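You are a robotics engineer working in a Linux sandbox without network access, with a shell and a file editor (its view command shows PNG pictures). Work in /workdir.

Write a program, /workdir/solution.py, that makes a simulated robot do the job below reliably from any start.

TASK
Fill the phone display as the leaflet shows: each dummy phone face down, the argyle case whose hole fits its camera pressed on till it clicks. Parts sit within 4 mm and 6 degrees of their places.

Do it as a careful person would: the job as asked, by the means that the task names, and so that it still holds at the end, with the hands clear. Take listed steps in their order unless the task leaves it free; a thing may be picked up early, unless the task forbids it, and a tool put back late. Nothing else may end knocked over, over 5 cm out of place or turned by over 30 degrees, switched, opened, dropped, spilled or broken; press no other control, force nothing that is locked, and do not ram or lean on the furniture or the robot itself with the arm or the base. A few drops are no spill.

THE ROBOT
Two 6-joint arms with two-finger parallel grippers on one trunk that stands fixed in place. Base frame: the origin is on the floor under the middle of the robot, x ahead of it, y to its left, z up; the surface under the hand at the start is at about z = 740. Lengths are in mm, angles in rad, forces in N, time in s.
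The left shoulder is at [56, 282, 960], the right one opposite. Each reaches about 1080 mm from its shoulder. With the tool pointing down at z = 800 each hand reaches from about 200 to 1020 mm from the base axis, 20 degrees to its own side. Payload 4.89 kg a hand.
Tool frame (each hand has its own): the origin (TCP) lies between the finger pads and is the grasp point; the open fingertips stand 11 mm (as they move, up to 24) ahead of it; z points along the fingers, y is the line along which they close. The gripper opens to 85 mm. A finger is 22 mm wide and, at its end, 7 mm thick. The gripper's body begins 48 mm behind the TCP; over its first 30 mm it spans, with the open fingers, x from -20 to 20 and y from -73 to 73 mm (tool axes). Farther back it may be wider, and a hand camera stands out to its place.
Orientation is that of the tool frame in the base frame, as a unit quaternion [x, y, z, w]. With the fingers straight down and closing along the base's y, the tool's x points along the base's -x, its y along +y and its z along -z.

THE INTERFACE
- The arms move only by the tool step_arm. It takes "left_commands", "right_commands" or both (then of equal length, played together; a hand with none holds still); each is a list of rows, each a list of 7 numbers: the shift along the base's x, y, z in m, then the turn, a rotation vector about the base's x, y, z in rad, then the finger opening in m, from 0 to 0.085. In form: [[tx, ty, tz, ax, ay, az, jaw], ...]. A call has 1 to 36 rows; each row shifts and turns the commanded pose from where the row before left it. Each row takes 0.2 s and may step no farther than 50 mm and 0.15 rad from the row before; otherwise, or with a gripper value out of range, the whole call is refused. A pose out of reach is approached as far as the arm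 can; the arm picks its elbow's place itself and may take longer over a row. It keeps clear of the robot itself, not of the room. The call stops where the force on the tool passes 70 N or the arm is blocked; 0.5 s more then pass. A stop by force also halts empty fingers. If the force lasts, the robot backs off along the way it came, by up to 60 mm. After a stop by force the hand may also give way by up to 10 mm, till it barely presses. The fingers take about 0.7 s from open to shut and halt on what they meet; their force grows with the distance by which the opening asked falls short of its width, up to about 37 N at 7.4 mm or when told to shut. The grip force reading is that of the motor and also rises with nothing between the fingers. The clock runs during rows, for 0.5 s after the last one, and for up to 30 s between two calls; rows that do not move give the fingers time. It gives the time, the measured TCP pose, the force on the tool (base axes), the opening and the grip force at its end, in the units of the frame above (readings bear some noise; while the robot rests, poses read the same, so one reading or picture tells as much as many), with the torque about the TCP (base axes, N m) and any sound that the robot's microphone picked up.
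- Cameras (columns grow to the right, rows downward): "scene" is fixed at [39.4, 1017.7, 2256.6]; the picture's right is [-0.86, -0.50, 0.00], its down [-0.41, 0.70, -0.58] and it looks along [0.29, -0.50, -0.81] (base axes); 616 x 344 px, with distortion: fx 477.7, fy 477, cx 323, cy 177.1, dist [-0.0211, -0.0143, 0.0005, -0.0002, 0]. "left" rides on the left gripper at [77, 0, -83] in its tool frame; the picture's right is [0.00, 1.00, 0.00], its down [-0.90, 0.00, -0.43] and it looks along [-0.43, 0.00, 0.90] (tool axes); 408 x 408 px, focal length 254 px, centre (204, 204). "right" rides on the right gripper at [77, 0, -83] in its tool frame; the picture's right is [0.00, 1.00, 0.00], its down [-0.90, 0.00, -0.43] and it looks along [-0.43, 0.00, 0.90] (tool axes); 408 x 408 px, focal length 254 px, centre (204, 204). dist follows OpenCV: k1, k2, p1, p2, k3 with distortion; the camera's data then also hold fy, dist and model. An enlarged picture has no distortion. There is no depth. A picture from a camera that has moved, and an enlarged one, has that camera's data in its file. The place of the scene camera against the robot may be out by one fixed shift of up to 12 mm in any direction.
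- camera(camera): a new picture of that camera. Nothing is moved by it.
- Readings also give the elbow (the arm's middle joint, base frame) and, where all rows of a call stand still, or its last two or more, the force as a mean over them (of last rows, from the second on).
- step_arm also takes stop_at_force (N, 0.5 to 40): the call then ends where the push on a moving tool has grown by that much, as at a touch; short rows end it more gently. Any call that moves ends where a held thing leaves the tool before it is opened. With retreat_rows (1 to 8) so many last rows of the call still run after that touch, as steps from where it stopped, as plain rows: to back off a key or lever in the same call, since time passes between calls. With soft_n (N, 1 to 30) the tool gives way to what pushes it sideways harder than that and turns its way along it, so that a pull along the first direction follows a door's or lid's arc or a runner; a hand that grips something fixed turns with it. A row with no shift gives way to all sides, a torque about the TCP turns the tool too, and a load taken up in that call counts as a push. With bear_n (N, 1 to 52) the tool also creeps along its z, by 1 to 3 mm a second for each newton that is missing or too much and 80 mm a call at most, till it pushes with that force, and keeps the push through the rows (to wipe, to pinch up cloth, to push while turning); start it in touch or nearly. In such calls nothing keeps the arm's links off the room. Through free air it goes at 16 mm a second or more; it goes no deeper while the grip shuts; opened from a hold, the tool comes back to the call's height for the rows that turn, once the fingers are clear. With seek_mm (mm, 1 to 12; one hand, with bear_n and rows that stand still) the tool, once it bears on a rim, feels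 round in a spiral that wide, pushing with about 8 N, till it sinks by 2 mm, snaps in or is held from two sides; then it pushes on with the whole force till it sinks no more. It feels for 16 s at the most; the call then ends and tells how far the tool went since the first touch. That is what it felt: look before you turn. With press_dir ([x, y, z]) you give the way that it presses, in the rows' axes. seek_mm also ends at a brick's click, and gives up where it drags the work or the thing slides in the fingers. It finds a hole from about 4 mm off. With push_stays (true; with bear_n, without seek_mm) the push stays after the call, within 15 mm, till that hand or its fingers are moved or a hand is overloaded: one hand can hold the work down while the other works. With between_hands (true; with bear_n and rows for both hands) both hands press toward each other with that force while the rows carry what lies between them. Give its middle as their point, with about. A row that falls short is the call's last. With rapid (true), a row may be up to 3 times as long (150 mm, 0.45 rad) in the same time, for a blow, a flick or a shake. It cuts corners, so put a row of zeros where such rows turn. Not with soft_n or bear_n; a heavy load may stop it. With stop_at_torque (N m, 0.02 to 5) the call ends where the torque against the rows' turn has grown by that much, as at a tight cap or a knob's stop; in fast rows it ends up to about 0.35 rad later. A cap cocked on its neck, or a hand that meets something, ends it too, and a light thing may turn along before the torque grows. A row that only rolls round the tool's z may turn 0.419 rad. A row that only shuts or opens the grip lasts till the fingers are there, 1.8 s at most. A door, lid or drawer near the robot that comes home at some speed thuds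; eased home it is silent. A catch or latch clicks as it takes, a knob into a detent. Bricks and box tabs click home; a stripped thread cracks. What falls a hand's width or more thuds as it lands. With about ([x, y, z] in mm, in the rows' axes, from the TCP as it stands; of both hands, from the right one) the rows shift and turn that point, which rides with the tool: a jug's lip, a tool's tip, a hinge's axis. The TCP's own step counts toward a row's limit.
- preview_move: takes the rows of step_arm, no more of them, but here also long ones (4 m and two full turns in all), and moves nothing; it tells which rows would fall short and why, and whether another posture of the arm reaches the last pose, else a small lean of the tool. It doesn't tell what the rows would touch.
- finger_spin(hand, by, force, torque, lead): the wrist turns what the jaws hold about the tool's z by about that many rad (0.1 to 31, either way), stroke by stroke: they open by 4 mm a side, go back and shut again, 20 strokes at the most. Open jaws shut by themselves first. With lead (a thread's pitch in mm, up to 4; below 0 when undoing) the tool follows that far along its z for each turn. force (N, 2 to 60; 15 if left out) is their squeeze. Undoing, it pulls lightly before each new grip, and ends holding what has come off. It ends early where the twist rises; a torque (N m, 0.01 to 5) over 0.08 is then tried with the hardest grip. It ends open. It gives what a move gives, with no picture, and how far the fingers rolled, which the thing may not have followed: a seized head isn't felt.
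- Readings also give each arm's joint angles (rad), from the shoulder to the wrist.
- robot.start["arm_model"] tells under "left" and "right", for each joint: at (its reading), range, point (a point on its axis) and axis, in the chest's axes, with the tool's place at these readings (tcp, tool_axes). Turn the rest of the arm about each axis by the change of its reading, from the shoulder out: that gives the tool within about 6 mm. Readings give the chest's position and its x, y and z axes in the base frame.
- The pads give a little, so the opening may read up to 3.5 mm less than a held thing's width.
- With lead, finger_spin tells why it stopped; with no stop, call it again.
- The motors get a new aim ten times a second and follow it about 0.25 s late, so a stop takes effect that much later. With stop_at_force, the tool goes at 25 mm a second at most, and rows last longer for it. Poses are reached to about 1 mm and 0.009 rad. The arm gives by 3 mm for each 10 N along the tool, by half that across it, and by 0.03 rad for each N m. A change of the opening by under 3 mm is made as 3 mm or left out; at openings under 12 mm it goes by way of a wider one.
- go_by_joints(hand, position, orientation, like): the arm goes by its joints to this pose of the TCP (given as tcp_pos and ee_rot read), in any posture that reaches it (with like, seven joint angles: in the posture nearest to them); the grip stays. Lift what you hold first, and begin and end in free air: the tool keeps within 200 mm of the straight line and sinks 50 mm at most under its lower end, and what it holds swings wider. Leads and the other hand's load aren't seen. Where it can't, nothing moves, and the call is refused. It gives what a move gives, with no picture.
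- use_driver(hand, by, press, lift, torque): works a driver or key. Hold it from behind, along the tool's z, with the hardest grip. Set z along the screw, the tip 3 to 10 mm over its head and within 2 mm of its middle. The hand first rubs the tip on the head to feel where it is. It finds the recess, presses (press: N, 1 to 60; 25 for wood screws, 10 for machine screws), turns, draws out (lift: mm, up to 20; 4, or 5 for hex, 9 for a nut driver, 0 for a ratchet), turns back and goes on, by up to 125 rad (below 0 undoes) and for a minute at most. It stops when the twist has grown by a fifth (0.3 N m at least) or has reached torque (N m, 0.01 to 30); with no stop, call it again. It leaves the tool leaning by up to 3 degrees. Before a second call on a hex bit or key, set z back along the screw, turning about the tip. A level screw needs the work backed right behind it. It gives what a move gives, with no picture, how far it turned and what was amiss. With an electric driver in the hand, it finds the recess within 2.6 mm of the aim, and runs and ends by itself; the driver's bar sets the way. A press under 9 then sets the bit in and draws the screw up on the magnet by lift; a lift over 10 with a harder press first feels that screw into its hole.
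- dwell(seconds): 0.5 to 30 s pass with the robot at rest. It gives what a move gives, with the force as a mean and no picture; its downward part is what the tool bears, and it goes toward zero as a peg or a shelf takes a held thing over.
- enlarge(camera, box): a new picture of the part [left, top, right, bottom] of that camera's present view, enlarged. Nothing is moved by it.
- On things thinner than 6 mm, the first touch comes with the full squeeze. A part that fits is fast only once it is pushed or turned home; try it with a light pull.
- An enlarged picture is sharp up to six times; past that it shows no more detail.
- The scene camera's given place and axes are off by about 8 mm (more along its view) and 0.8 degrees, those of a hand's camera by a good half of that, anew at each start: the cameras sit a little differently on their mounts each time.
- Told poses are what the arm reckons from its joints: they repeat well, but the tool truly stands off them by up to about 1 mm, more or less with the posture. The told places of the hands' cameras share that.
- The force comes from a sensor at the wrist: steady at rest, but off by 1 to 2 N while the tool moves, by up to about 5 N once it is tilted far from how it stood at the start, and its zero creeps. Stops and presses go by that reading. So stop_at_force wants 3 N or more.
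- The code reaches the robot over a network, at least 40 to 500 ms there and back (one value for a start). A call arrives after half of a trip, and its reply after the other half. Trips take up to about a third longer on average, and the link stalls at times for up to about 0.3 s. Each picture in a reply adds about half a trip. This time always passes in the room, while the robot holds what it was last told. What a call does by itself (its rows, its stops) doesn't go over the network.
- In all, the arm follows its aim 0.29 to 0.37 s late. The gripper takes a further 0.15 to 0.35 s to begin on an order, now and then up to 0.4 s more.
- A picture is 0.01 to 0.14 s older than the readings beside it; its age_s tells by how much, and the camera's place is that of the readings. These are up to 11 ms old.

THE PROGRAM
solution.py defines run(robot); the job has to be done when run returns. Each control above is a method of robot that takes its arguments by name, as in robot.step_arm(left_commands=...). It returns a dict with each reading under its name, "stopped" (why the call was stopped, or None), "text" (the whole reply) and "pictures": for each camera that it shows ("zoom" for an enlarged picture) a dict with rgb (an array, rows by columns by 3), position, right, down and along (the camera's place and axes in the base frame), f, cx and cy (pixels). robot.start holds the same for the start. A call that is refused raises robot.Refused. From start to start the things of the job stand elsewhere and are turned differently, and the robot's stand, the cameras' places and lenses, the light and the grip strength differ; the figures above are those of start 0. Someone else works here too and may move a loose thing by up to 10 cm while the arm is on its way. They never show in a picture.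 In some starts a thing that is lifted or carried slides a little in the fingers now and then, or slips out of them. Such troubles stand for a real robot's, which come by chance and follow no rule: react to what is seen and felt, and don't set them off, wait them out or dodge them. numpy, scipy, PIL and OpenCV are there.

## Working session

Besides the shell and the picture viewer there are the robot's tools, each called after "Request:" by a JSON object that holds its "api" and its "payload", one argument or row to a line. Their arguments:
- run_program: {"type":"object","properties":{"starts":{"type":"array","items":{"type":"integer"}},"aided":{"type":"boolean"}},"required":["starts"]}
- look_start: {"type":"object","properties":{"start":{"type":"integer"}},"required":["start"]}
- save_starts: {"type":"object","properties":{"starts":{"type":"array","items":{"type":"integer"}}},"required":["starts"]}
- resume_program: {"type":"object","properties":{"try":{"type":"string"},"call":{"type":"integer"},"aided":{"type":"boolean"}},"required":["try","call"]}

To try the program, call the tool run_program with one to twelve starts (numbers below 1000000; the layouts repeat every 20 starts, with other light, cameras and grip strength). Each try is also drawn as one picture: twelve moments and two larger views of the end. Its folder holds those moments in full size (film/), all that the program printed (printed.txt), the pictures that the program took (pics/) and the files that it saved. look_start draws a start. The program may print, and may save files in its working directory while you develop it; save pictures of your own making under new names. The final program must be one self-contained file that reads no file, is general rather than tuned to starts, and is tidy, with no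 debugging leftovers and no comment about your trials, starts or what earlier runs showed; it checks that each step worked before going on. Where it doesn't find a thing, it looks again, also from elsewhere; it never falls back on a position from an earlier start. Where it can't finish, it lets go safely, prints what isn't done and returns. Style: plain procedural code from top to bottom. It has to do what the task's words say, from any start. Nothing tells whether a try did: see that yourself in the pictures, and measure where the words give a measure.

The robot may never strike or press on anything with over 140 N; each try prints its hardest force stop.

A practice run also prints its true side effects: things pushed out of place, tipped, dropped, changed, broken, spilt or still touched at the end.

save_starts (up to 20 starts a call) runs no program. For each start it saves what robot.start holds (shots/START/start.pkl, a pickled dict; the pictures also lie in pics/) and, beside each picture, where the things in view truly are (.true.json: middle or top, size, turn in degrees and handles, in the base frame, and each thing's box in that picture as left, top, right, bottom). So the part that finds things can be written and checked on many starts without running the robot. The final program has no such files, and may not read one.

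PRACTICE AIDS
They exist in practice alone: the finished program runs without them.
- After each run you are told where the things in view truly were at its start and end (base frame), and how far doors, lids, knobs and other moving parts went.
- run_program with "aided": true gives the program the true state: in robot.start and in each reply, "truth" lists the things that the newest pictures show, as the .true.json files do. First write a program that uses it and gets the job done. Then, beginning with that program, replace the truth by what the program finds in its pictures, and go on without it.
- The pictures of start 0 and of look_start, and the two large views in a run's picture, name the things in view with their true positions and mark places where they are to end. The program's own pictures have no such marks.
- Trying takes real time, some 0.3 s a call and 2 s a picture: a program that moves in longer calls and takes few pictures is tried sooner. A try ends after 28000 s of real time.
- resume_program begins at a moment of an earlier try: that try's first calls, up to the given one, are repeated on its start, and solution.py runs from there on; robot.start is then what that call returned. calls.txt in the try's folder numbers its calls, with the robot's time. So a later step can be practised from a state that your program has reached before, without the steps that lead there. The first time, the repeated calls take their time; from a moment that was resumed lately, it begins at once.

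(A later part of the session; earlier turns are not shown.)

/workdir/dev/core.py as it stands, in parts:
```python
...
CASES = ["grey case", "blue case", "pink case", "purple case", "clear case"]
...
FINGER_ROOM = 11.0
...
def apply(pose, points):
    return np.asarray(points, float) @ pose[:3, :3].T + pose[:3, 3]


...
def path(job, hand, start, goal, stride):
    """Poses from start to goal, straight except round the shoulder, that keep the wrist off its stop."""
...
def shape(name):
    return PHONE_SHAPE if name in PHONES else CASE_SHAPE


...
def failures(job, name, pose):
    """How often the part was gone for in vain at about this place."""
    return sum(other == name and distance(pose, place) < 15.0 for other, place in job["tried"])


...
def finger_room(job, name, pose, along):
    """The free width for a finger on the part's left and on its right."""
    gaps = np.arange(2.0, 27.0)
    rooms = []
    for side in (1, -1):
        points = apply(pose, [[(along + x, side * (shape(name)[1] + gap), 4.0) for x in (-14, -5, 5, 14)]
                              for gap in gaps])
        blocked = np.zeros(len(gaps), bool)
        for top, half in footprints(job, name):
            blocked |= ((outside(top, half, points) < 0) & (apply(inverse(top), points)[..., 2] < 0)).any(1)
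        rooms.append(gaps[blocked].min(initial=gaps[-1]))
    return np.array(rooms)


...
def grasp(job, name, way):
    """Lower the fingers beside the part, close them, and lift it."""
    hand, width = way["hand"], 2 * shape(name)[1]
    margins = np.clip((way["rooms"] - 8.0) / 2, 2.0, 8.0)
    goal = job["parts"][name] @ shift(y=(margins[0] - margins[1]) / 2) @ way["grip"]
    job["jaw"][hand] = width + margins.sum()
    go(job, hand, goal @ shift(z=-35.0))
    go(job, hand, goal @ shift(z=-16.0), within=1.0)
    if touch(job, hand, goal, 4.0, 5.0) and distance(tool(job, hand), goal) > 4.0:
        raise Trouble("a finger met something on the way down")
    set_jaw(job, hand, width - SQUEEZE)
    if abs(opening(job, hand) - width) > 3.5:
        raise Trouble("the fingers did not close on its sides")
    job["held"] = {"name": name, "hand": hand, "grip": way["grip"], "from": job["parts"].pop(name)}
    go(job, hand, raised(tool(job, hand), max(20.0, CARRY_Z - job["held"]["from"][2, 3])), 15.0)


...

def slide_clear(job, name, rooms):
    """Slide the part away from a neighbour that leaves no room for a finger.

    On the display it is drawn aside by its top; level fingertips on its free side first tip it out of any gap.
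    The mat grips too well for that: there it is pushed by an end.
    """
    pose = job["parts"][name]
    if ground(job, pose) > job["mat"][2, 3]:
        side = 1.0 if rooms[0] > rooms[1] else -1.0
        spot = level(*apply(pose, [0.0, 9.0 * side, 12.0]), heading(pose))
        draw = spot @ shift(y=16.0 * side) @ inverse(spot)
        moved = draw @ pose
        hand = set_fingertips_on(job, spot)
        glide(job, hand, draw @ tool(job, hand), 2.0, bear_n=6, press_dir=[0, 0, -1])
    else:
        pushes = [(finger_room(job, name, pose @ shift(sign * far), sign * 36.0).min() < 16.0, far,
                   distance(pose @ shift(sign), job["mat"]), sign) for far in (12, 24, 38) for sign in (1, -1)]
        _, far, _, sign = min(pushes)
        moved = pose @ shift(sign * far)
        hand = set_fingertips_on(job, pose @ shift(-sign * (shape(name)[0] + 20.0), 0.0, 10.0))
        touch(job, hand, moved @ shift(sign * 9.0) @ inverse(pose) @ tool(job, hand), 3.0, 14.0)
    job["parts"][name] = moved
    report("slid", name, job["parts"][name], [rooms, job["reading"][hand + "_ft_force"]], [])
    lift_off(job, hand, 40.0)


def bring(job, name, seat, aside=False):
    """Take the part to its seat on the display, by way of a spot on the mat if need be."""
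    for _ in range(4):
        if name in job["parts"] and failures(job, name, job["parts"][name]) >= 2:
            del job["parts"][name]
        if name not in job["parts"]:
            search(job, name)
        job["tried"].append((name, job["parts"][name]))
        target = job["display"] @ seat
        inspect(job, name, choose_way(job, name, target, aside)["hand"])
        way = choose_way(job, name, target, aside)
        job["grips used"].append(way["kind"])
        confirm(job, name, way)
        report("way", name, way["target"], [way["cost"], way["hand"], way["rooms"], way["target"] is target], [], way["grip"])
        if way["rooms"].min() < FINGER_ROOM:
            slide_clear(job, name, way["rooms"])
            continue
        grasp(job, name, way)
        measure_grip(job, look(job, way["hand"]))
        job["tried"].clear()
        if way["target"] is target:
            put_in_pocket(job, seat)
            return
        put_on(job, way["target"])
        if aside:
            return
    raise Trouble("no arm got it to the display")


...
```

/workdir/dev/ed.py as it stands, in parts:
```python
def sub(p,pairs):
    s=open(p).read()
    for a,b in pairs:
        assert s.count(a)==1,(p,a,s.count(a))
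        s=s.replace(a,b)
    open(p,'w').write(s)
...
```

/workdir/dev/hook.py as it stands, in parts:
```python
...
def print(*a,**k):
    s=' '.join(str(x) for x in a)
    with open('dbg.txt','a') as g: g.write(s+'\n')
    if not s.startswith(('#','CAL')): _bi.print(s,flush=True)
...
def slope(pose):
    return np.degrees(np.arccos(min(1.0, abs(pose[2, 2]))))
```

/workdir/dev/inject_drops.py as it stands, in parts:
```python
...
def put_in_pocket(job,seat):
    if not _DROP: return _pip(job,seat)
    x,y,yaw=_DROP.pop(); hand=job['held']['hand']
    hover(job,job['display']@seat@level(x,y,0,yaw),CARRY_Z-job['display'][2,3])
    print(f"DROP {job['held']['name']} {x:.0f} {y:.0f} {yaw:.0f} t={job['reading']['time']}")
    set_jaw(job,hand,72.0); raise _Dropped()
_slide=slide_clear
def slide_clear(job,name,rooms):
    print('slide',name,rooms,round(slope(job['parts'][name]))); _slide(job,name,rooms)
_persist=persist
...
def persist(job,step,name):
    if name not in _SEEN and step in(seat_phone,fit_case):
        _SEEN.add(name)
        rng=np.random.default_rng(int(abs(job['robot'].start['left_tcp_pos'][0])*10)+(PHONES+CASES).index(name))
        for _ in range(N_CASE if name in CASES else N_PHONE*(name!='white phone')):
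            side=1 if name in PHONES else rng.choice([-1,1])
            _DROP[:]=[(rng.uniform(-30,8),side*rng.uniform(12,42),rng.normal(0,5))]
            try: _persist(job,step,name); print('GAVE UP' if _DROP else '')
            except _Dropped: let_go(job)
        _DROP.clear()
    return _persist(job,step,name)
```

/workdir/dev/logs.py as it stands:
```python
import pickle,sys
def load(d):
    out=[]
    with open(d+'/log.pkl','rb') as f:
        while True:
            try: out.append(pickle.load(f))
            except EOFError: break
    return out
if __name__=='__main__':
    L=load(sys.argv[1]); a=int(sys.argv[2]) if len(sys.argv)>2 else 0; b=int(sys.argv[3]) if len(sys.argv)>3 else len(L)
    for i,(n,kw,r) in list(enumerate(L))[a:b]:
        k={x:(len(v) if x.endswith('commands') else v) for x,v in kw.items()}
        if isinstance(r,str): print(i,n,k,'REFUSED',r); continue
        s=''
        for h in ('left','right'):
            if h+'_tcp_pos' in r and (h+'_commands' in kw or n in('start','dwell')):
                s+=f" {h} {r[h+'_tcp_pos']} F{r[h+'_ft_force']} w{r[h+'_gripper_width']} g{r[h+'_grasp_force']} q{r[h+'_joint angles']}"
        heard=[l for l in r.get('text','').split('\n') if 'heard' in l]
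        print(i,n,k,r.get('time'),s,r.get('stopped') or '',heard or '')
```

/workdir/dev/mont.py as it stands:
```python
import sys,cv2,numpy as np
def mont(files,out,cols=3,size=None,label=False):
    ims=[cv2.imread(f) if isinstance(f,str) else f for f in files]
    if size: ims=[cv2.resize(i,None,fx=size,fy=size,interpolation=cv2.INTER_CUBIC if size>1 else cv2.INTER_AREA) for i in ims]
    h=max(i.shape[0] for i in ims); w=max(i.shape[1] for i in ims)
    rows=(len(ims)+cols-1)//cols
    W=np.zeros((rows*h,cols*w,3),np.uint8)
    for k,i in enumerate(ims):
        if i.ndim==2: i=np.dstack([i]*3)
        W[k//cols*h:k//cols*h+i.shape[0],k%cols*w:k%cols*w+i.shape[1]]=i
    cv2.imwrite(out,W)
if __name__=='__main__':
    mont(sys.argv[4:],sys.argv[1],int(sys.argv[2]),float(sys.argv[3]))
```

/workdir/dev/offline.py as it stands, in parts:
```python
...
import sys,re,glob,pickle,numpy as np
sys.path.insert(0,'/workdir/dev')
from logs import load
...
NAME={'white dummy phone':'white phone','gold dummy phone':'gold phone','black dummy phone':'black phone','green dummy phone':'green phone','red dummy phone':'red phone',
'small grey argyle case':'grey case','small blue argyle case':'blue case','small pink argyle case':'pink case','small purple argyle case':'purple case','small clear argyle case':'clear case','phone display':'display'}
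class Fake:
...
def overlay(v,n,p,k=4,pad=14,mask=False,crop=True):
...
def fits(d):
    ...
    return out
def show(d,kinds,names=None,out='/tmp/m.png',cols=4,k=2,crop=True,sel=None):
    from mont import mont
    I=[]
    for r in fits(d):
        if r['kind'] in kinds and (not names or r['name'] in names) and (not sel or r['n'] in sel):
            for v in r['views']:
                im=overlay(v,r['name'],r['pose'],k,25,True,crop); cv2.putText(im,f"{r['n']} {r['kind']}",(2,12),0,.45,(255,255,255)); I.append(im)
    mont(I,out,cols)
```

```bash
cd /workdir && cp dev/final_v3.py solution.py && grep -n "purple case" runs/036_start14/dbg.txt | sed -n 12,50p | cut -c1-190
```

```text
234:#919 inspect purple case  (563.5 -87.4 772.7) h5.0 s12.3 err(0.1 2.3 6.1) dh3.0 T11 rel(-1.4 6.7 -6.0 9.4 7.7 -4.9) 0.24 0.21 0.07
235:#927 inspect purple case  (563.5 -87.8 767.5) h2.0 s12.4 err(0.9 0.9 0.8) dh-0.0 T11 rel(-0.2 -0.7 -1.7 -6.8 1.4 -0.3) 0.68 0.68 0.64
236:#931 confirm purple case  (563.6 -87.6 767.5) h1.9 s12.3 err(1.1 1.1 0.9) dh-0.1 T11 rel(0.1 0.2 0.0 -0.0 0.0 -0.1) 0.68 0.75 0.37 1.19
237:#931 way     purple case  (406.2 -269.0 749.1) h0.1 s0.0 rel(-0.0 0.0 21.7 0.0 180.0 0.0) 57.00 right [26. 11.] False
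238:#937 grip    purple case  (563.4 -83.7 798.0) h1.8 s12.4 err(0.9 1.0 1.4) dh-0.2 T13 rel(-0.1 1.1 -0.7 0.1 0.2 -0.1) 0.77 0.71 [0.69 0.75 0.75 0.75]
239:#940 laid    purple case  (406.1 -269.5 749.7) h-0.1 s0.1 rel(-0.0 -0.5 0.6 0.0 -0.1 -0.2) 
241:#953 inspect purple case  (405.8 -270.1 748.9) h0.0 s0.1 err(0.8 1.0 1.4) dh0.0 T0 rel(-0.2 0.1 -0.5 0.3 -0.4 -0.0) 0.66 0.60 0.61
242:#957 confirm purple case  (406.3 -270.4 748.4) h-0.0 s0.1 err(1.3 0.6 0.9) dh-0.0 T0 rel(0.5 -0.3 -0.5 0.0 0.1 -0.0) 0.65 0.68 0.11 1.15
243:#957 way     purple case  (581.4 -68.5 759.0) h0.3 s0.0 rel(16.0 0.0 21.7 0.0 180.0 0.0) 4.00 right [26. 26.] True
244:#964 grip    purple case  (405.4 -269.3 798.2) h0.0 s0.0 err(1.4 0.7 0.7) dh0.0 T0 rel(-0.2 0.2 0.7 0.1 -0.3 0.2) 0.79 0.67 [0.73 0.7  0.65 0.71]
245:DROP purple case 5 20 0 t=1508.2
246:#975 inspect purple case  (585.7 -48.5 767.0) h-1.4 s14.0 err(1.0 1.1 1.3) dh-0.4 T13 rel(2.4 4.0 -17.4 13.6 -3.2 2.3) 0.60 0.59 0.63
247:#979 confirm purple case  (585.6 -48.6 767.0) h-1.4 s14.0 err(1.0 1.0 1.3) dh-0.4 T13 rel(-0.0 -0.1 0.0 0.0 0.1 0.0) 0.69 0.77 0.40 1.83
248:#979 way     purple case  (406.2 -269.0 749.1) h0.1 s0.0 rel(-0.0 0.0 21.7 0.0 180.0 0.0) 169.00 right [ 7. 26.] False
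249:slide purple case [ 7. 26.] 14
250:#985 slid    purple case  (585.3 -64.4 767.0) h-1.4 s14.0 [ 7. 26.] [-0.9, 3.8, 4.9]
251:#994 inspect purple case  (582.0 -65.3 764.8) h-0.8 s2.1 err(1.3 -15.3 2.3) dh-1.8 T12 rel(3.1 0.9 2.3 -13.9 1.0 -1.3) 0.13 0.13 0.08
252:#1002 inspect purple case  (581.8 -50.1 764.6) h0.9 s13.1 err(0.7 1.4 1.9) dh-0.1 T12 rel(0.6 1.4 -1.5 11.7 1.6 0.1) 0.64 0.65 0.62
253:#1006 confirm purple case  (582.0 -50.2 764.5) h0.9 s13.1 err(1.0 1.3 1.8) dh-0.1 T12 rel(0.3 -0.0 -0.1 0.0 0.1 -0.0) 0.65 0.71 0.37 1.84
254:#1006 way     purple case  (406.2 -269.0 749.1) h0.1 s0.0 rel(-0.0 0.0 21.7 0.0 180.0 0.0) 163.00 right [ 9. 26.] False
255:slide purple case [ 9. 26.] 13
256:#1012 slid    purple case  (582.0 -66.1 764.6) h0.9 s13.1 [ 9. 26.] [-0.6, 3.3, 7.3]
257:#1023 inspect purple case  (579.7 -62.7 766.4) h2.5 s6.3 err(-1.9 -10.4 3.9) dh1.5 T12 rel(1.9 -3.4 -2.2 -10.3 5.8 -1.1) 0.13 0.20 0.14
258:#1033 inspect purple case  (580.5 -52.9 762.3) h0.9 s13.5 err(-0.5 0.6 -0.3) dh-0.1 T12 rel(0.2 1.1 -1.1 10.4 -0.3 0.1) 0.65 0.63 0.62
259:#1037 confirm purple case  (581.0 -53.0 762.3) h1.0 s13.4 err(-0.0 0.5 -0.3) dh0.0 T12 rel(0.5 -0.1 -0.0 0.1 0.0 0.2) 0.64 0.75 0.50 1.84
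260:#1037 way     purple case  (404.8 301.0 749.1) h0.1 s0.0 rel(-0.0 0.0 21.7 0.0 180.0 0.0) 181.71 left [ 3. 26.] False
261:slide purple case [ 3. 26.] 13
262:#1043 slid    purple case  (580.7 -68.9 762.3) h0.9 s13.5 [ 3. 26.] [-0.8, 2.5, 5.8]
263:#1062 inspect purple case  (580.4 -54.0 762.4) h1.2 s13.3 err(-0.6 0.5 -0.3) dh-0.8 T12 rel(-0.1 0.5 -0.5 6.0 -0.3 0.0) 0.63 0.63 0.63
264:#1066 confirm purple case  (581.0 -54.2 762.3) h1.4 s13.2 err(-0.1 0.3 -0.4) dh-0.6 T12 rel(0.6 -0.2 -0.1 0.1 0.1 0.2) 0.65 0.76 0.51 1.85
265:#1066 way     purple case  (404.8 301.0 749.1) h0.1 s0.0 rel(-0.0 0.0 21.7 0.0 180.0 0.0) 181.71 left [ 3. 26.] False
266:slide purple case [ 3. 26.] 13
267:#1072 slid    purple case  (580.7 -70.0 762.4) h1.2 s13.3 [ 3. 26.] [-0.1, -0.2, 5.7]
268:purple case: no arm got it to the display
269:#1091 inspect purple case  (581.7 -54.0 764.4) h2.2 s12.7 err(0.7 0.5 1.7) dh0.2 T12 rel(0.2 1.0 -1.9 9.7 0.6 0.2) 0.63 0.64 0.64
270:#1096 confirm purple case  (581.5 -54.1 764.3) h2.1 s12.7 err(0.5 0.3 1.6) dh0.1 T12 rel(-0.2 -0.1 -0.1 0.0 -0.1 -0.0) 0.61 0.69 0.43 1.80
271:#1096 way     purple case  (421.2 -284.0 749.1) h60.1 s0.0 rel(0.0 -0.0 21.7 -180.0 0.0 0.0) 56.18 right [13. 26.] False
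272:purple case: a finger met something on the way down
273:#1118 inspect purple case  (581.6 -53.8 764.3) h2.2 s12.8 err(0.6 0.6 1.6) dh0.2 T12 rel(-0.4 0.3 -0.7 5.7 -0.4 -0.0) 0.64 0.65 0.65
```

```bash
cd /workdir && cat > /tmp/a.py <<'E'
import sys; sys.path.insert(0,'/workdir/dev')
from offline import *
from mont import mont
I=[]
for d,n in (('runs/036_start14','purple case'),('runs/036_start11','purple case'),('runs/036_start11','clear case')):
    R=[r for r in fits(d) if r['kind']=='confirm' and r['name']==n]
    print(d,n,[r['n'] for r in R])
    for r in [R[k] for k in (4,6,8,11)]:
        im=overlay(r['views'][0],n,r['pose'],1,25,False,False)[:330]; cv2.putText(im,f"{r['n']}",(2,14),0,.5,(0,0,255),2); I.append(im)
mont(I,'/tmp/m.png',4)
E
python /tmp/a.py
```

```text
runs/036_start14 purple case [882, 904, 931, 957, 979, 1006, 1037, 1066, 1096, 1122, 1148, 1174, 1200, 1227, 1253, 1443, 1459, 1489, 1518, 1546, 1572, 1598, 1624, 1651, 1676, 1702]
runs/036_start11 purple case [937, 958, 984, 1005, 1034, 1063, 1089, 1115, 1141, 1168, 1194, 1220, 1247, 2226, 2246, 2275, 2301, 2327, 2353, 2379, 2405, 2431, 2457]
runs/036_start11 clear case [1266, 1287, 1307, 1327, 1346, 1368, 1397, 1426, 1455, 1485, 1514, 1543, 1572, 1944, 1963, 1982, 1998, 2024, 2051, 2081, 2187]
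```

View /tmp/m.png

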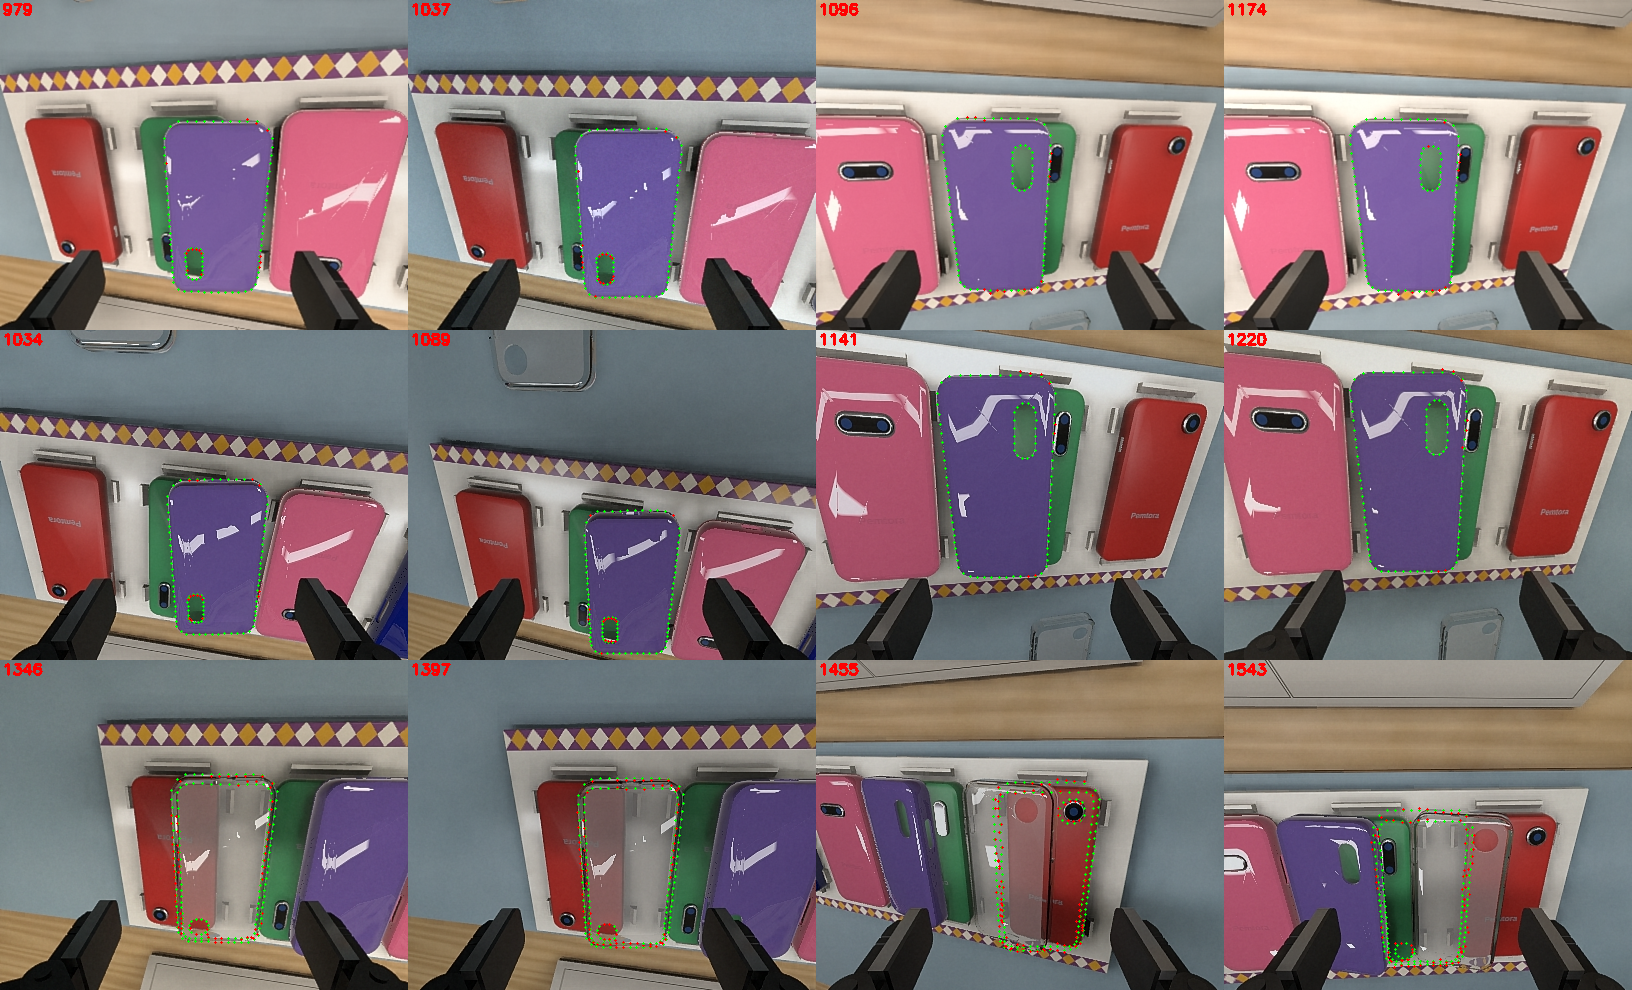

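```bash
cd /workdir && python - <<'E'
import sys; sys.path.insert(0,'dev')
from ed import sub
sub('src/6_plans.py',[
('''    """The free width for a finger on the part's left and on its right."""
    gaps = np.arange(2.0, 27.0)
    rooms = []
    for side in (1, -1):
        points = apply(pose, [[(along + x, side * (shape(name)[1] + gap), 4.0) for x in (-14, -5, 5, 14)]
                              for gap in gaps])
''','''    """The free width for a finger on the part's left and on its right; the finger leans as the part does."""
    gaps = np.arange(2.0, 27.0)
    finger = np.array(list(itertools.product((-14, -5, 5, 14), [0], (4, 8, 12, 16)))) + [along, 0, 0]
    rooms = []
    for side in (1, -1):
        points = apply(pose, finger + np.outer(side * (shape(name)[1] + gaps), [0, 1, 0])[:, None])
''')])
sub('src/7_handling.py',[
('''np.clip((way["rooms"] - 8.0) / 2, 2.0, 8.0)''','''np.clip((way["rooms"] - 8.0) / 2, 0.5, 8.0)'''),
('''def slide_clear(job, name, rooms):''','''def slide_clear(job, name, rooms, along):'''),
('''    On the display it is drawn aside by its top; level fingertips on its free side first tip it out of any gap.
    The mat grips too well for that: there it is pushed by an end.
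''','''    On the display it is drawn aside by its top, this far along it; level fingertips on its free side also tip
    it out of a gap. The mat grips too well for that: there it is pushed by an end.
'''),
('''apply(pose, [0.0, 9.0 * side, 12.0])''','''apply(pose, [along, 9.0 * side, 12.0])'''),
('''    """Take the part to its seat on the display, by way of a spot on the mat if need be."""
    for _ in range(4):
''','''    """Take the part to its seat on the display, by way of a spot on the mat if need be.

    A cramped part is slid clear by its middle, then by either end; after that the fingers feel their way in.
    """
    slides = [0.0, -34.0, 34.0]
    for _ in range(6):
'''),
('''        if way["rooms"].min() < FINGER_ROOM:
            slide_clear(job, name, way["rooms"])
''','''        wanted = FINGER_ROOM + 3.0 * (failures(job, name, job["parts"][name]) > 1)
        if slides and way["rooms"].min() < wanted:
            slide_clear(job, name, way["rooms"], slides.pop(0))
''')])
E
python - <<'E'
s=open('/workdir/dev/inject_drops.py').read()
s=s.replace("def slide_clear(job,name,rooms):","def slide_clear(job,name,rooms,along):").replace("print('slide',name,rooms,round(slope(job['parts'][name]))); _slide(job,name,rooms)","print('#0 slide',name,rooms,along,round(slope(job['parts'][name]))); _slide(job,name,rooms,along)")
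s=s.replace("_DROP[:]=[(rng.uniform(-30,8),side*rng.uniform(12,42),rng.normal(0,5))]","_DROP[:]=[FIXED[name][_]] if FIXED else [(rng.uniform(-30,8),side*rng.uniform(12,42),rng.normal(0,5))]")
s=s.replace("for _ in range(N_CASE if name in CASES else N_PHONE*(name!='white phone')):","for _ in range(len(FIXED.get(name,())) if FIXED else N_CASE if name in CASES else N_PHONE*(name!='white phone')):")
s=s.replace('print(f"DROP','print(f"#0 DROP')
open('/workdir/dev/inject_drops.py','w').write(s)
E
cat > dev/drops.py <<'E'
import sys,re
for d in sys.argv[1:]:
    print(d); line=''
    for l in open(d+'/dbg.txt'):
        l=l.rstrip()
        if l.startswith('#0 DROP'): print(line); line=l[8:]+' :'
        elif l.startswith('#0 slide'): line+=' S'+re.sub(r'[ .]+',' ',l[l.index('['):])+';'
        elif ' way ' in l and line: line+=' w'+re.sub(r'[ .]+',' ',l[l.rindex('['):l.rindex(']')+1])
        elif ' pressed ' in l: line+=' P'+l.split()[-1][0]
        elif l and not l.startswith(('#','CAL')): line+=' <'+l[:44]+'>'
    print(line)
E
./build.sh && (cat dev/core.py dev/hook.py; echo; echo "FIXED={'blue case':[(1,-21,0)],'pink case':[(3,-22,2)],'purple case':[(4,20,0),(-5,20,5)]}"; cat dev/inject_drops.py dev/tail.py) > solution.py && python -m py_compile solution.py && cp solution.py dev/last_test.py
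```

```text
(no output)
```

Request:
{"api": "run_program", "payload": {
  "starts": [14],
  "aided": true
}}

```text
start 14: the program ran to its end; ended at 7103 s after 3425 calls; force stops 0; side effects: none; picture: runs/037_start14/film.png
truly, at the start (base frame, mm): white dummy phone middle [403.0, 147.0, 755.0], turned -87.0 degrees; gold dummy phone middle [402.0, 491.0, 752.0], turned -15.0 degrees; black dummy phone middle [403.0, 61.0, 755.0], turned -92.0 degrees; green dummy phone middle [403.0, 319.0, 755.0], turned -93.0 degrees; red dummy phone middle [403.0, 233.0, 755.0], turned -89.0 degrees; small grey argyle case middle [403.0, -203.0, 754.0], turned -87.0 degrees; small blue argyle case middle [431.0, -405.0, 754.0], turned 28.0 degrees; small pink argyle case middle [403.0, -31.0, 754.0], turned -92.0 degrees; small purple argyle case middle [403.0, -289.0, 754.0], turned -91.0 degrees; small clear argyle case middle [403.0, -117.0, 754.0], turned -88.0 degrees; leaflet middle [790.0, 15.0, 873.0], turned -90.0 degrees; phone display middle [573.0, 15.0, 755.0], turned -90.0 degrees; phone work mat middle [495.0, 15.0, 744.0], turned -90.0 degrees; blue polishing cloth middle [758.0, 524.0, 758.0], its own corners [[699.0, 597.0, 749.0], [737.0, 515.0, 741.0], [746.0, 469.0, 744.0], [812.0, 604.0, 741.0]], 26% lying open; purple t-shirt middle [819.0, -567.0, 784.0], its own corners (two of the hem, then the upper outer ends) [[912.0, -559.0, 743.0], [808.0, -586.0, 742.0], [899.0, -439.0, 752.0], [887.0, -627.0, 741.0]], the middle of its top edge [708.0, -535.0, 744.0], 12% lying open
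truly, at the end (base frame, mm): white dummy phone middle [582.0, 182.0, 764.0], turned -89.0 degrees; gold dummy phone middle [565.0, -250.0, 754.0], turned -91.0 degrees; black dummy phone middle [582.0, 13.0, 764.0], turned -90.0 degrees; green dummy phone middle [585.0, -75.0, 764.0], turned -90.0 degrees; red dummy phone middle [582.0, -158.0, 764.0], turned -90.0 degrees; small grey argyle case middle [582.0, 182.0, 764.0], turned -90.0 degrees; small blue argyle case middle [582.0, 98.0, 763.0], turned -90.0 degrees; small pink argyle case middle [582.0, 13.0, 764.0], turned -90.0 degrees; small purple argyle case middle [585.0, -56.0, 769.0], turned -88.0 degrees; small clear argyle case middle [582.0, -158.0, 764.0], turned -90.0 degrees
green phone: it does not lie as it did
blue case: a finger met something on the way down
blue case: it does not lie as it did
blue case: it does not lie as it did
blue case: it does not lie as it did
pink case: a finger met something on the way down
purple case: a finger met something on the way down
purple case: a finger met something on the way down
purple case: a finger met something on the way down
purple case: a finger met something on the way down
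purple case: a finger met something on the way down
purple case: a finger met something on the way down
purple case: a finger met something on the way down
purple case: a finger met something on the way down
GAVE UP
purple case: a finger met something on the way down
purple case: a finger met something on the way down
purple case: a finger met something on the way down
purple case: a finger met something on the way down
purple case: a finger met something on the way down
purple case: a finger met something on the way down
purple case: a finger met something on the way down
purple case: a finger met something on the way down
purple case: a finger met something on the way down
purple case: a finger met something on the way down
purple case: a finger met something on the way down
purple case: a finger met something on the way down
purple case: a finger met something on the way down
purple case: a finger met something on the way down
purple case: a finger met something on the way down
purple case: a finger met something on the way down
Not done: purple case
CPU 1549.3
```

```bash
cd /workdir && cp dev/final_v3.py solution.py && python dev/drops.py $(ls -d runs/*_start14 | tail -1) | cut -c1-900
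```

```text
runs/037_start14
 <green phone: it does not lie as it did> w[26 26 ] w[26 26 ] w[26 26 ] PT w[26 26 ]Traceback (most recent call last):
  File "/workdir/dev/drops.py", line 8, in <module>
    elif ' way ' in l and line: line+=' w'+re.sub(r'[ .]+',' ',l[l.rindex('['):l.rindex(']')+1])
                                                                 ~~~~~~~~^^^^^
ValueError: substring not found
```

```bash
cd /workdir && sed -i "s/elif ' way ' in l and line:/elif l.startswith('#') and ' way ' in l and line:/" dev/drops.py && python dev/drops.py runs/037_start14 | sed 's/<[a-z ]*: a finger met something on the wa[^>]*>/<bump>/g' | cut -c1-700; awk '/DROP blue/{f=1} f' runs/037_start14/dbg.txt | awk '/DROP pink/{exit} 1' | grep -v " slid \| display " | tail -32 | cut -c1-175
```

```text
runs/037_start14
 <green phone: it does not lie as it did> w[26 26 ] w[26 26 ] w[26 26 ] PT w[26 26 ]
blue case 1 -21 0 t=429.0 : w[26 8 ] S[26 8 ] 0 0 14; w[26 11 ] <bump> w[26 11 ] S[26 11 ] 0 0 13; w[26 11 ] S[26 11 ] -34 0 13; w[26 11 ] S[26 11 ] 34 0 13; <blue case: it does not lie as it did> <blue case: it does not lie as it did> <blue case: it does not lie as it did> w[26 12 ] S[26 12 ] 0 0 13; w[26 11 ] S[26 11 ] -34 0 13; w[26 11 ] S[26 11 ] 34 0 13; w[26 11 ] w[26 26 ] PF w[26 26 ]
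pink case 3 -22 2 t=1082.0 : w[26 10 ] S[26 10 ] 0 0 14; w[26 12 ] <bump> w[26 4 ] S[26 4 ] 0 0 15; w[26 6 ] S[26 6 ] -34 0 12; w[26 16 ] w[26 26 ] PT w[26 26 ]
purple case 4 20 0 t=1538.9 : w[ 6 26 ] S[ 6 26 ] 0 0 13; w[ 7 26 ] S[ 7 26 ] -34 0 13; w[ 8 26 ] S[ 8 26 ] 34 0 13; w[ 4 26 ] <purple case: a finger met something on the w> w[ 4 26 ] S[ 4 26 ] 0 0 12; w[ 9 26 ] S[ 9 26 ] -34 0 13; w[10 26 ] S[10 26 ] 34 0 13; w[10 26 ] <purple case: a finger met something on the w> w[ 5 26 ] S[ 5 26 ] 0 0 13; w[ 5 26 ] S[ 5 26 ] -34 0 13; w[11 26 ] S[11 26 ] 34 0 13; w[11 26 ] <purple case: a finger met something on the w> w[11 26 ] S[11 26 ] 0 0 13; w[11 26 ] S[11 26 ] -34 0 13; w[11 26 ] S[11 26 ] 34 0 13; w[11 26 ] <purple case: a finger met something on the w> w[ 4 26 ] S[ 4 26 ] 0 0 13; w[ 4 26 ] S[ 4 26 ] -34 0 13; w[ 5 26 ] S[ 5 26 ] 34 0 13; w[ 4 26
#443 inspect blue case    (580.9 86.3 763.7) h-3.2 s12.9 err(0.9 0.9 1.1) dh-0.2 T12 rel(2.1 -4.1 -6.9 -11.7 2.2 -1.2) 0.72 0.77 0.67
#447 confirm blue case    (580.6 86.6 763.1) h-3.0 s12.9 err(0.6 1.2 0.5) dh-0.0 T12 rel(-0.3 0.2 -0.7 0.0 -0.0 0.2) 0.64 0.76 0.57 5.25
#447 way     blue case    (555.0 -328.7 748.7) h59.8 s0.0 rel(0.0 -0.0 21.7 -180.0 0.0 0.0) 59.16 right [26. 12.] False
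#0 slide blue case [26. 12.] 0.0 13
#472 inspect blue case    (581.1 87.1 763.6) h-4.1 s13.1 err(1.1 1.7 -0.0) dh-0.1 T12 rel(-0.3 -1.8 -3.7 -9.3 -3.0 0.8) 0.71 0.77 0.71
#476 confirm blue case    (581.8 87.1 763.2) h-4.2 s13.1 err(1.8 1.7 -0.5) dh-0.2 T12 rel(0.8 -0.0 -0.4 0.0 -0.1 -0.1) 0.74 0.79 0.30 2.60
#476 way     blue case    (570.1 -283.8 748.7) h-0.2 s0.0 rel(-16.0 0.0 21.7 0.0 180.0 0.0) 66.21 right [26. 11.] False
#0 slide blue case [26. 11.] -34.0 13
#501 inspect blue case    (581.2 87.5 763.7) h-4.3 s13.4 err(1.2 1.0 -0.0) dh-0.3 T12 rel(-0.5 -2.4 -4.3 -11.8 -3.1 0.9) 0.72 0.77 0.69
#505 confirm blue case    (581.0 87.7 763.4) h-4.2 s13.4 err(0.9 1.2 -0.3) dh-0.2 T12 rel(-0.2 0.0 -0.3 -0.1 -0.1 0.1) 0.76 0.84 0.45 4.80
#505 way     blue case    (555.0 -328.7 748.7) h59.8 s0.0 rel(-36.0 -0.0 21.7 -180.0 0.0 0.0) 82.76 right [26. 11.] False
#0 slide blue case [26. 11.] 34.0 13
#530 inspect blue case    (581.1 87.5 763.7) h-4.4 s12.9 err(1.1 1.1 -0.0) dh-0.4 T12 rel(1.6 -2.4 -5.6 -9.0 1.4 -0.4) 0.71 0.77 0.69
#534 confirm blue case    (580.7 87.7 763.3) h-4.2 s12.9 err(0.7 1.2 -0.4) dh-0.2 T12 rel(-0.4 0.0 -0.4 -0.0 -0.0 0.2) 0.67 0.76 0.50 5.20
#534 way     blue case    (555.0 -328.7 748.7) h59.8 s0.0 rel(0.0 -0.0 21.7 -180.0 0.0 0.0) 62.16 right [26. 11.] False
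#541 grip    blue case    (581.3 88.5 799.5) h-4.4 s13.1 err(0.1 2.1 0.8) dh-0.4 T15 rel(-0.5 0.9 0.2 0.4 -0.3 0.2) 0.85 0.71 [0.78 0.86 0.65 0.88]
#545 laid    blue case    (555.0 -328.6 758.3) h59.7 s0.3 rel(0.1 0.0 9.6 -0.1 -0.3 -0.1) 
#550 pocket  gold phone   (580.7 99.3 758.5) h-0.1 s0.0 err(15.7 348.3 11.5) dh0.9 T178 rel(-0.0 -2.6 -0.3 0.0 0.0 0.1) 0.00 0.11 2.40 0.02
#558 inspect blue case    (555.6 -327.1 754.7) h59.7 s7.4 err(0.8 1.1 0.1) dh-0.3 T7 rel(-0.4 -0.4 -2.1 -1.3 2.4 -0.4) 0.77 0.46 0.76
#562 confirm blue case    (556.0 -326.7 754.4) h59.5 s7.4 err(1.2 1.5 -0.1) dh-0.5 T7 rel(0.6 -0.1 -0.3 -0.0 -0.0 -0.2) 0.71 0.82 0.48 2.88
#562 way     blue case    (580.7 102.0 758.7) h-0.1 s0.0 rel(16.0 0.0 21.7 0.0 180.0 0.0) 5.16 right [26. 26.] True
#569 grip    blue case    (555.7 -326.7 798.4) h59.4 s7.1 err(1.9 1.5 -0.2) dh-0.6 T7 rel(0.3 -0.3 0.6 -0.0 -0.0 0.0) 0.88 0.84 [0.83 0.87 0.84 0.87]
#571 grip    blue case    (580.2 102.0 798.5) h-0.0 s0.2 err(1.2 0.9 1.0) dh-0.0 T1 rel(-0.6 0.7 0.4 -0.0 -0.1 -0.0) 0.88 0.84 [0.83 0.88 0.83 0.88]
#573 grip    blue case    (581.2 102.3 779.0) h-0.4 s0.0 err(1.2 1.3 0.5) dh-0.4 T1 rel(0.1 -0.3 -0.0 0.2 -0.2 0.0) 0.95 0.84 [0.82 0.88 0.86 0.88]
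#577 laid    blue case    (580.8 101.5 758.5) h-0.3 s0.1 rel(0.2 -0.1 -0.1 -0.1 0.0 -0.1) 
#582 pocket  blue case    (580.6 102.0 757.2) h-0.6 s0.0 err(0.6 1.0 0.7) dh-0.6 T0 rel(0.2 0.2 -1.3 0.0 -0.0 -0.4) 0.74 0.86 0.51 3.80
#589 pressed blue case    (581.2 101.8 794.0) h-0.0 s0.5 False
#593 pocket  black phone  (579.8 16.5 757.4) h-0.2 s0.1 err(0.8 0.5 0.4) dh-0.2 T0 rel(-1.0 -0.1 -1.0 0.0 -0.1 -0.0) 0.70 0.79 0.39 0.95
#601 inspect pink case    (403.9 -29.5 748.8) h-2.2 s0.2 err(0.9 1.5 1.3) dh-0.2 T0 rel(-0.0 0.1 -0.3 -0.2 0.4 -0.1) 0.77 0.76 0.74
#605 confirm pink case    (404.2 -29.7 748.5) h-2.2 s0.2 err(1.2 1.3 1.0) dh-0.2 T0 rel(0.3 -0.2 -0.3 0.0 0.1 0.0) 0.73 0.76 0.10 1.54
#605 way     pink case    (580.1 16.6 758.4) h-0.2 s0.0 rel(-0.0 0.0 21.7 0.0 180.0 0.0) 1.13 right [26. 26.] True
#611 grip    pink case    (404.2 -29.3 797.7) h-2.3 s0.2 err(0.2 0.7 1.2) dh-0.3 T0 rel(-0.4 0.4 0.1 -0.0 0.0 0.1) 0.81 0.78 [0.82 0.8  0.77 0.8 ]
```

```bash
cd /workdir && cat > /tmp/a.py <<'E'
import sys,pickle,re,numpy as np
for d in ('runs/037_start14','runs/036_start14'):
    W={}
    for l in open(d+'/dbg.txt'):
        m=re.match(r'#(\d+) way +(\w+) case .*rel\((\S+) \S+ \S+ (\S+) (\S+) .*(left|right) (\[.*\])',l)
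        if m: W[int(m[1])]=m.groups()[1:]
    f=open(d+'/log.pkl','rb'); i=0; prev=None; last=None; k=0
    while k<12:
        try: n,kw,r=pickle.load(f)
        except EOFError: break
        if isinstance(r,str): continue
        if i in W: last=W[i]
        if kw.get('stop_at_force')==5.0 and r['stopped']:
            h='left' if 'left_commands' in kw else 'right'
            goal=np.array(prev[h+'_tcp_pos'])+1000*np.sum(kw[h+'_commands'],0)[:3]
            print(i,last,'short',np.linalg.norm(goal-r[h+'_tcp_pos']).round(1),'F',r[h+'_ft_force'],'w',r[h+'_gripper_width']); k+=1
        if 'left_tcp_pos' in r: prev=r
        i+=1
E
timeout 200 python /tmp/a.py; sed -n '/^def seated/,$p' src/9_main.py | head -70 >/dev/null; grep -n "clicked" src/*.py | cut -c1-140
```

```text
308 ('blue', '-36.0', '0.0', '180.0', 'right', '[26. 11.]') short 4.6 F [-1.6, 0.3, 0.9] w 68.0
685 ('pink', '-0.0', '0.0', '180.0', 'right', '[26. 12.]') short 4.4 F [-0.1, -0.5, 1.4] w 68.5
960 ('purple', '-0.0', '0.0', '180.0', 'left', '[ 4. 26.]') short 7.1 F [0.1, -0.7, 1.0] w 66.4
1072 ('purple', '-16.0', '0.0', '180.0', 'right', '[10. 26.]') short 5.9 F [1.1, 0.7, 1.6] w 67.2
1186 ('purple', '-36.0', '0.0', '180.0', 'right', '[11. 26.]') short 6.4 F [0.3, 0.4, 2.3] w 67.2
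1309 ('purple', '-16.0', '0.0', '180.0', 'left', '[11. 26.]') short 5.1 F [-1.1, -0.6, 0.3] w 68.0
1423 ('purple', '16.0', '0.0', '180.0', 'right', '[ 4. 26.]') short 8.3 F [0.9, 1.2, 2.2] w 66.4
1537 ('purple', '3.3', '-0.0', '-170.0', 'right', '[11. 26.]') short 5.3 F [0.5, 0.9, 1.8] w 67.2
1650 ('purple', '-12.7', '-0.0', '-170.0', 'right', '[12. 26.]') short 4.8 F [-0.1, 0.9, 1.5] w 68.9
1765 ('purple', '3.3', '-179.3', '0.0', 'right', '[11. 26.]') short 5.4 F [-0.9, 0.3, 1.0] w 68.5
1781 ('purple', '-0.0', '0.0', '180.0', 'right', '[11. 26.]') short 6.6 F [-0.2, 0.9, 1.0] w 68.0
1885 ('purple', '-16.0', '0.0', '180.0', 'right', '[12. 26.]') short 6.3 F [0.9, 0.4, 0.9] w 68.5
600 ('blue', '-0.0', '0.0', '180.0', 'left', '[15. 26.]') short 3.9 F [0.2, -0.5, 0.7] w 69.9
777 ('pink', '36.0', '0.0', '180.0', 'left', '[26. 11.]') short 4.3 F [-1.2, -0.6, 2.9] w 68.5
793 ('pink', '36.0', '0.0', '180.0', 'left', '[26. 11.]') short 4.3 F [-0.5, -0.3, 3.2] w 68.5
1099 ('purple', '0.0', '-180.0', '0.0', 'right', '[13. 26.]') short 5.5 F [1.6, 0.9, 2.0] w 69.3
1125 ('purple', '-16.0', '0.0', '180.0', 'right', '[13. 26.]') short 5.5 F [1.3, 0.9, 1.7] w 68.9
1151 ('purple', '-16.0', '0.0', '180.0', 'right', '[13. 26.]') short 5.4 F [1.8, 1.0, 2.3] w 68.9
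1177 ('purple', '0.0', '-180.0', '0.0', 'right', '[12. 26.]') short 5.5 F [0.6, 0.8, 2.2] w 68.0
1203 ('purple', '-16.0', '-180.0', '0.0', 'right', '[13. 26.]') short 5.8 F [0.9, 0.7, 1.9] w 69.3
1230 ('purple', '0.0', '-180.0', '0.0', 'left', '[13. 26.]') short 4.4 F [-0.1, -0.5, 1.2] w 68.5
1256 ('purple', '0.0', '-180.0', '0.0', 'left', '[13. 26.]') short 4.1 F [-0.3, -0.5, 1.5] w 68.5
1365 ('clear', '-0.0', '0.0', '180.0', 'right', '[26. 26.]') short 13.9 F [-0.6, 0.9, 2.3] w 73.9
1446 ('purple', '-0.0', '0.0', '180.0', 'right', '[12. 26.]') short 5.1 F [0.6, 0.3, 2.1] w 68.5
src/2_motion.py:83:        job["clicked"] |= "heard: snap" in job["reading"]["text"]
src/7_handling.py:236:        if not job["clicked"]:
src/7_handling.py:238:    report("pressed", name, tool(job, hand), [job["clicked"]], [])
src/9_main.py:14:            "display lost": False, "parts": {}, "tried": [], "grips used": [], "held": None, "clicked": False,
src/9_main.py:70:    job["clicked"] = False
src/9_main.py:75:    if not job["clicked"] and name not in job["joined"]:
```

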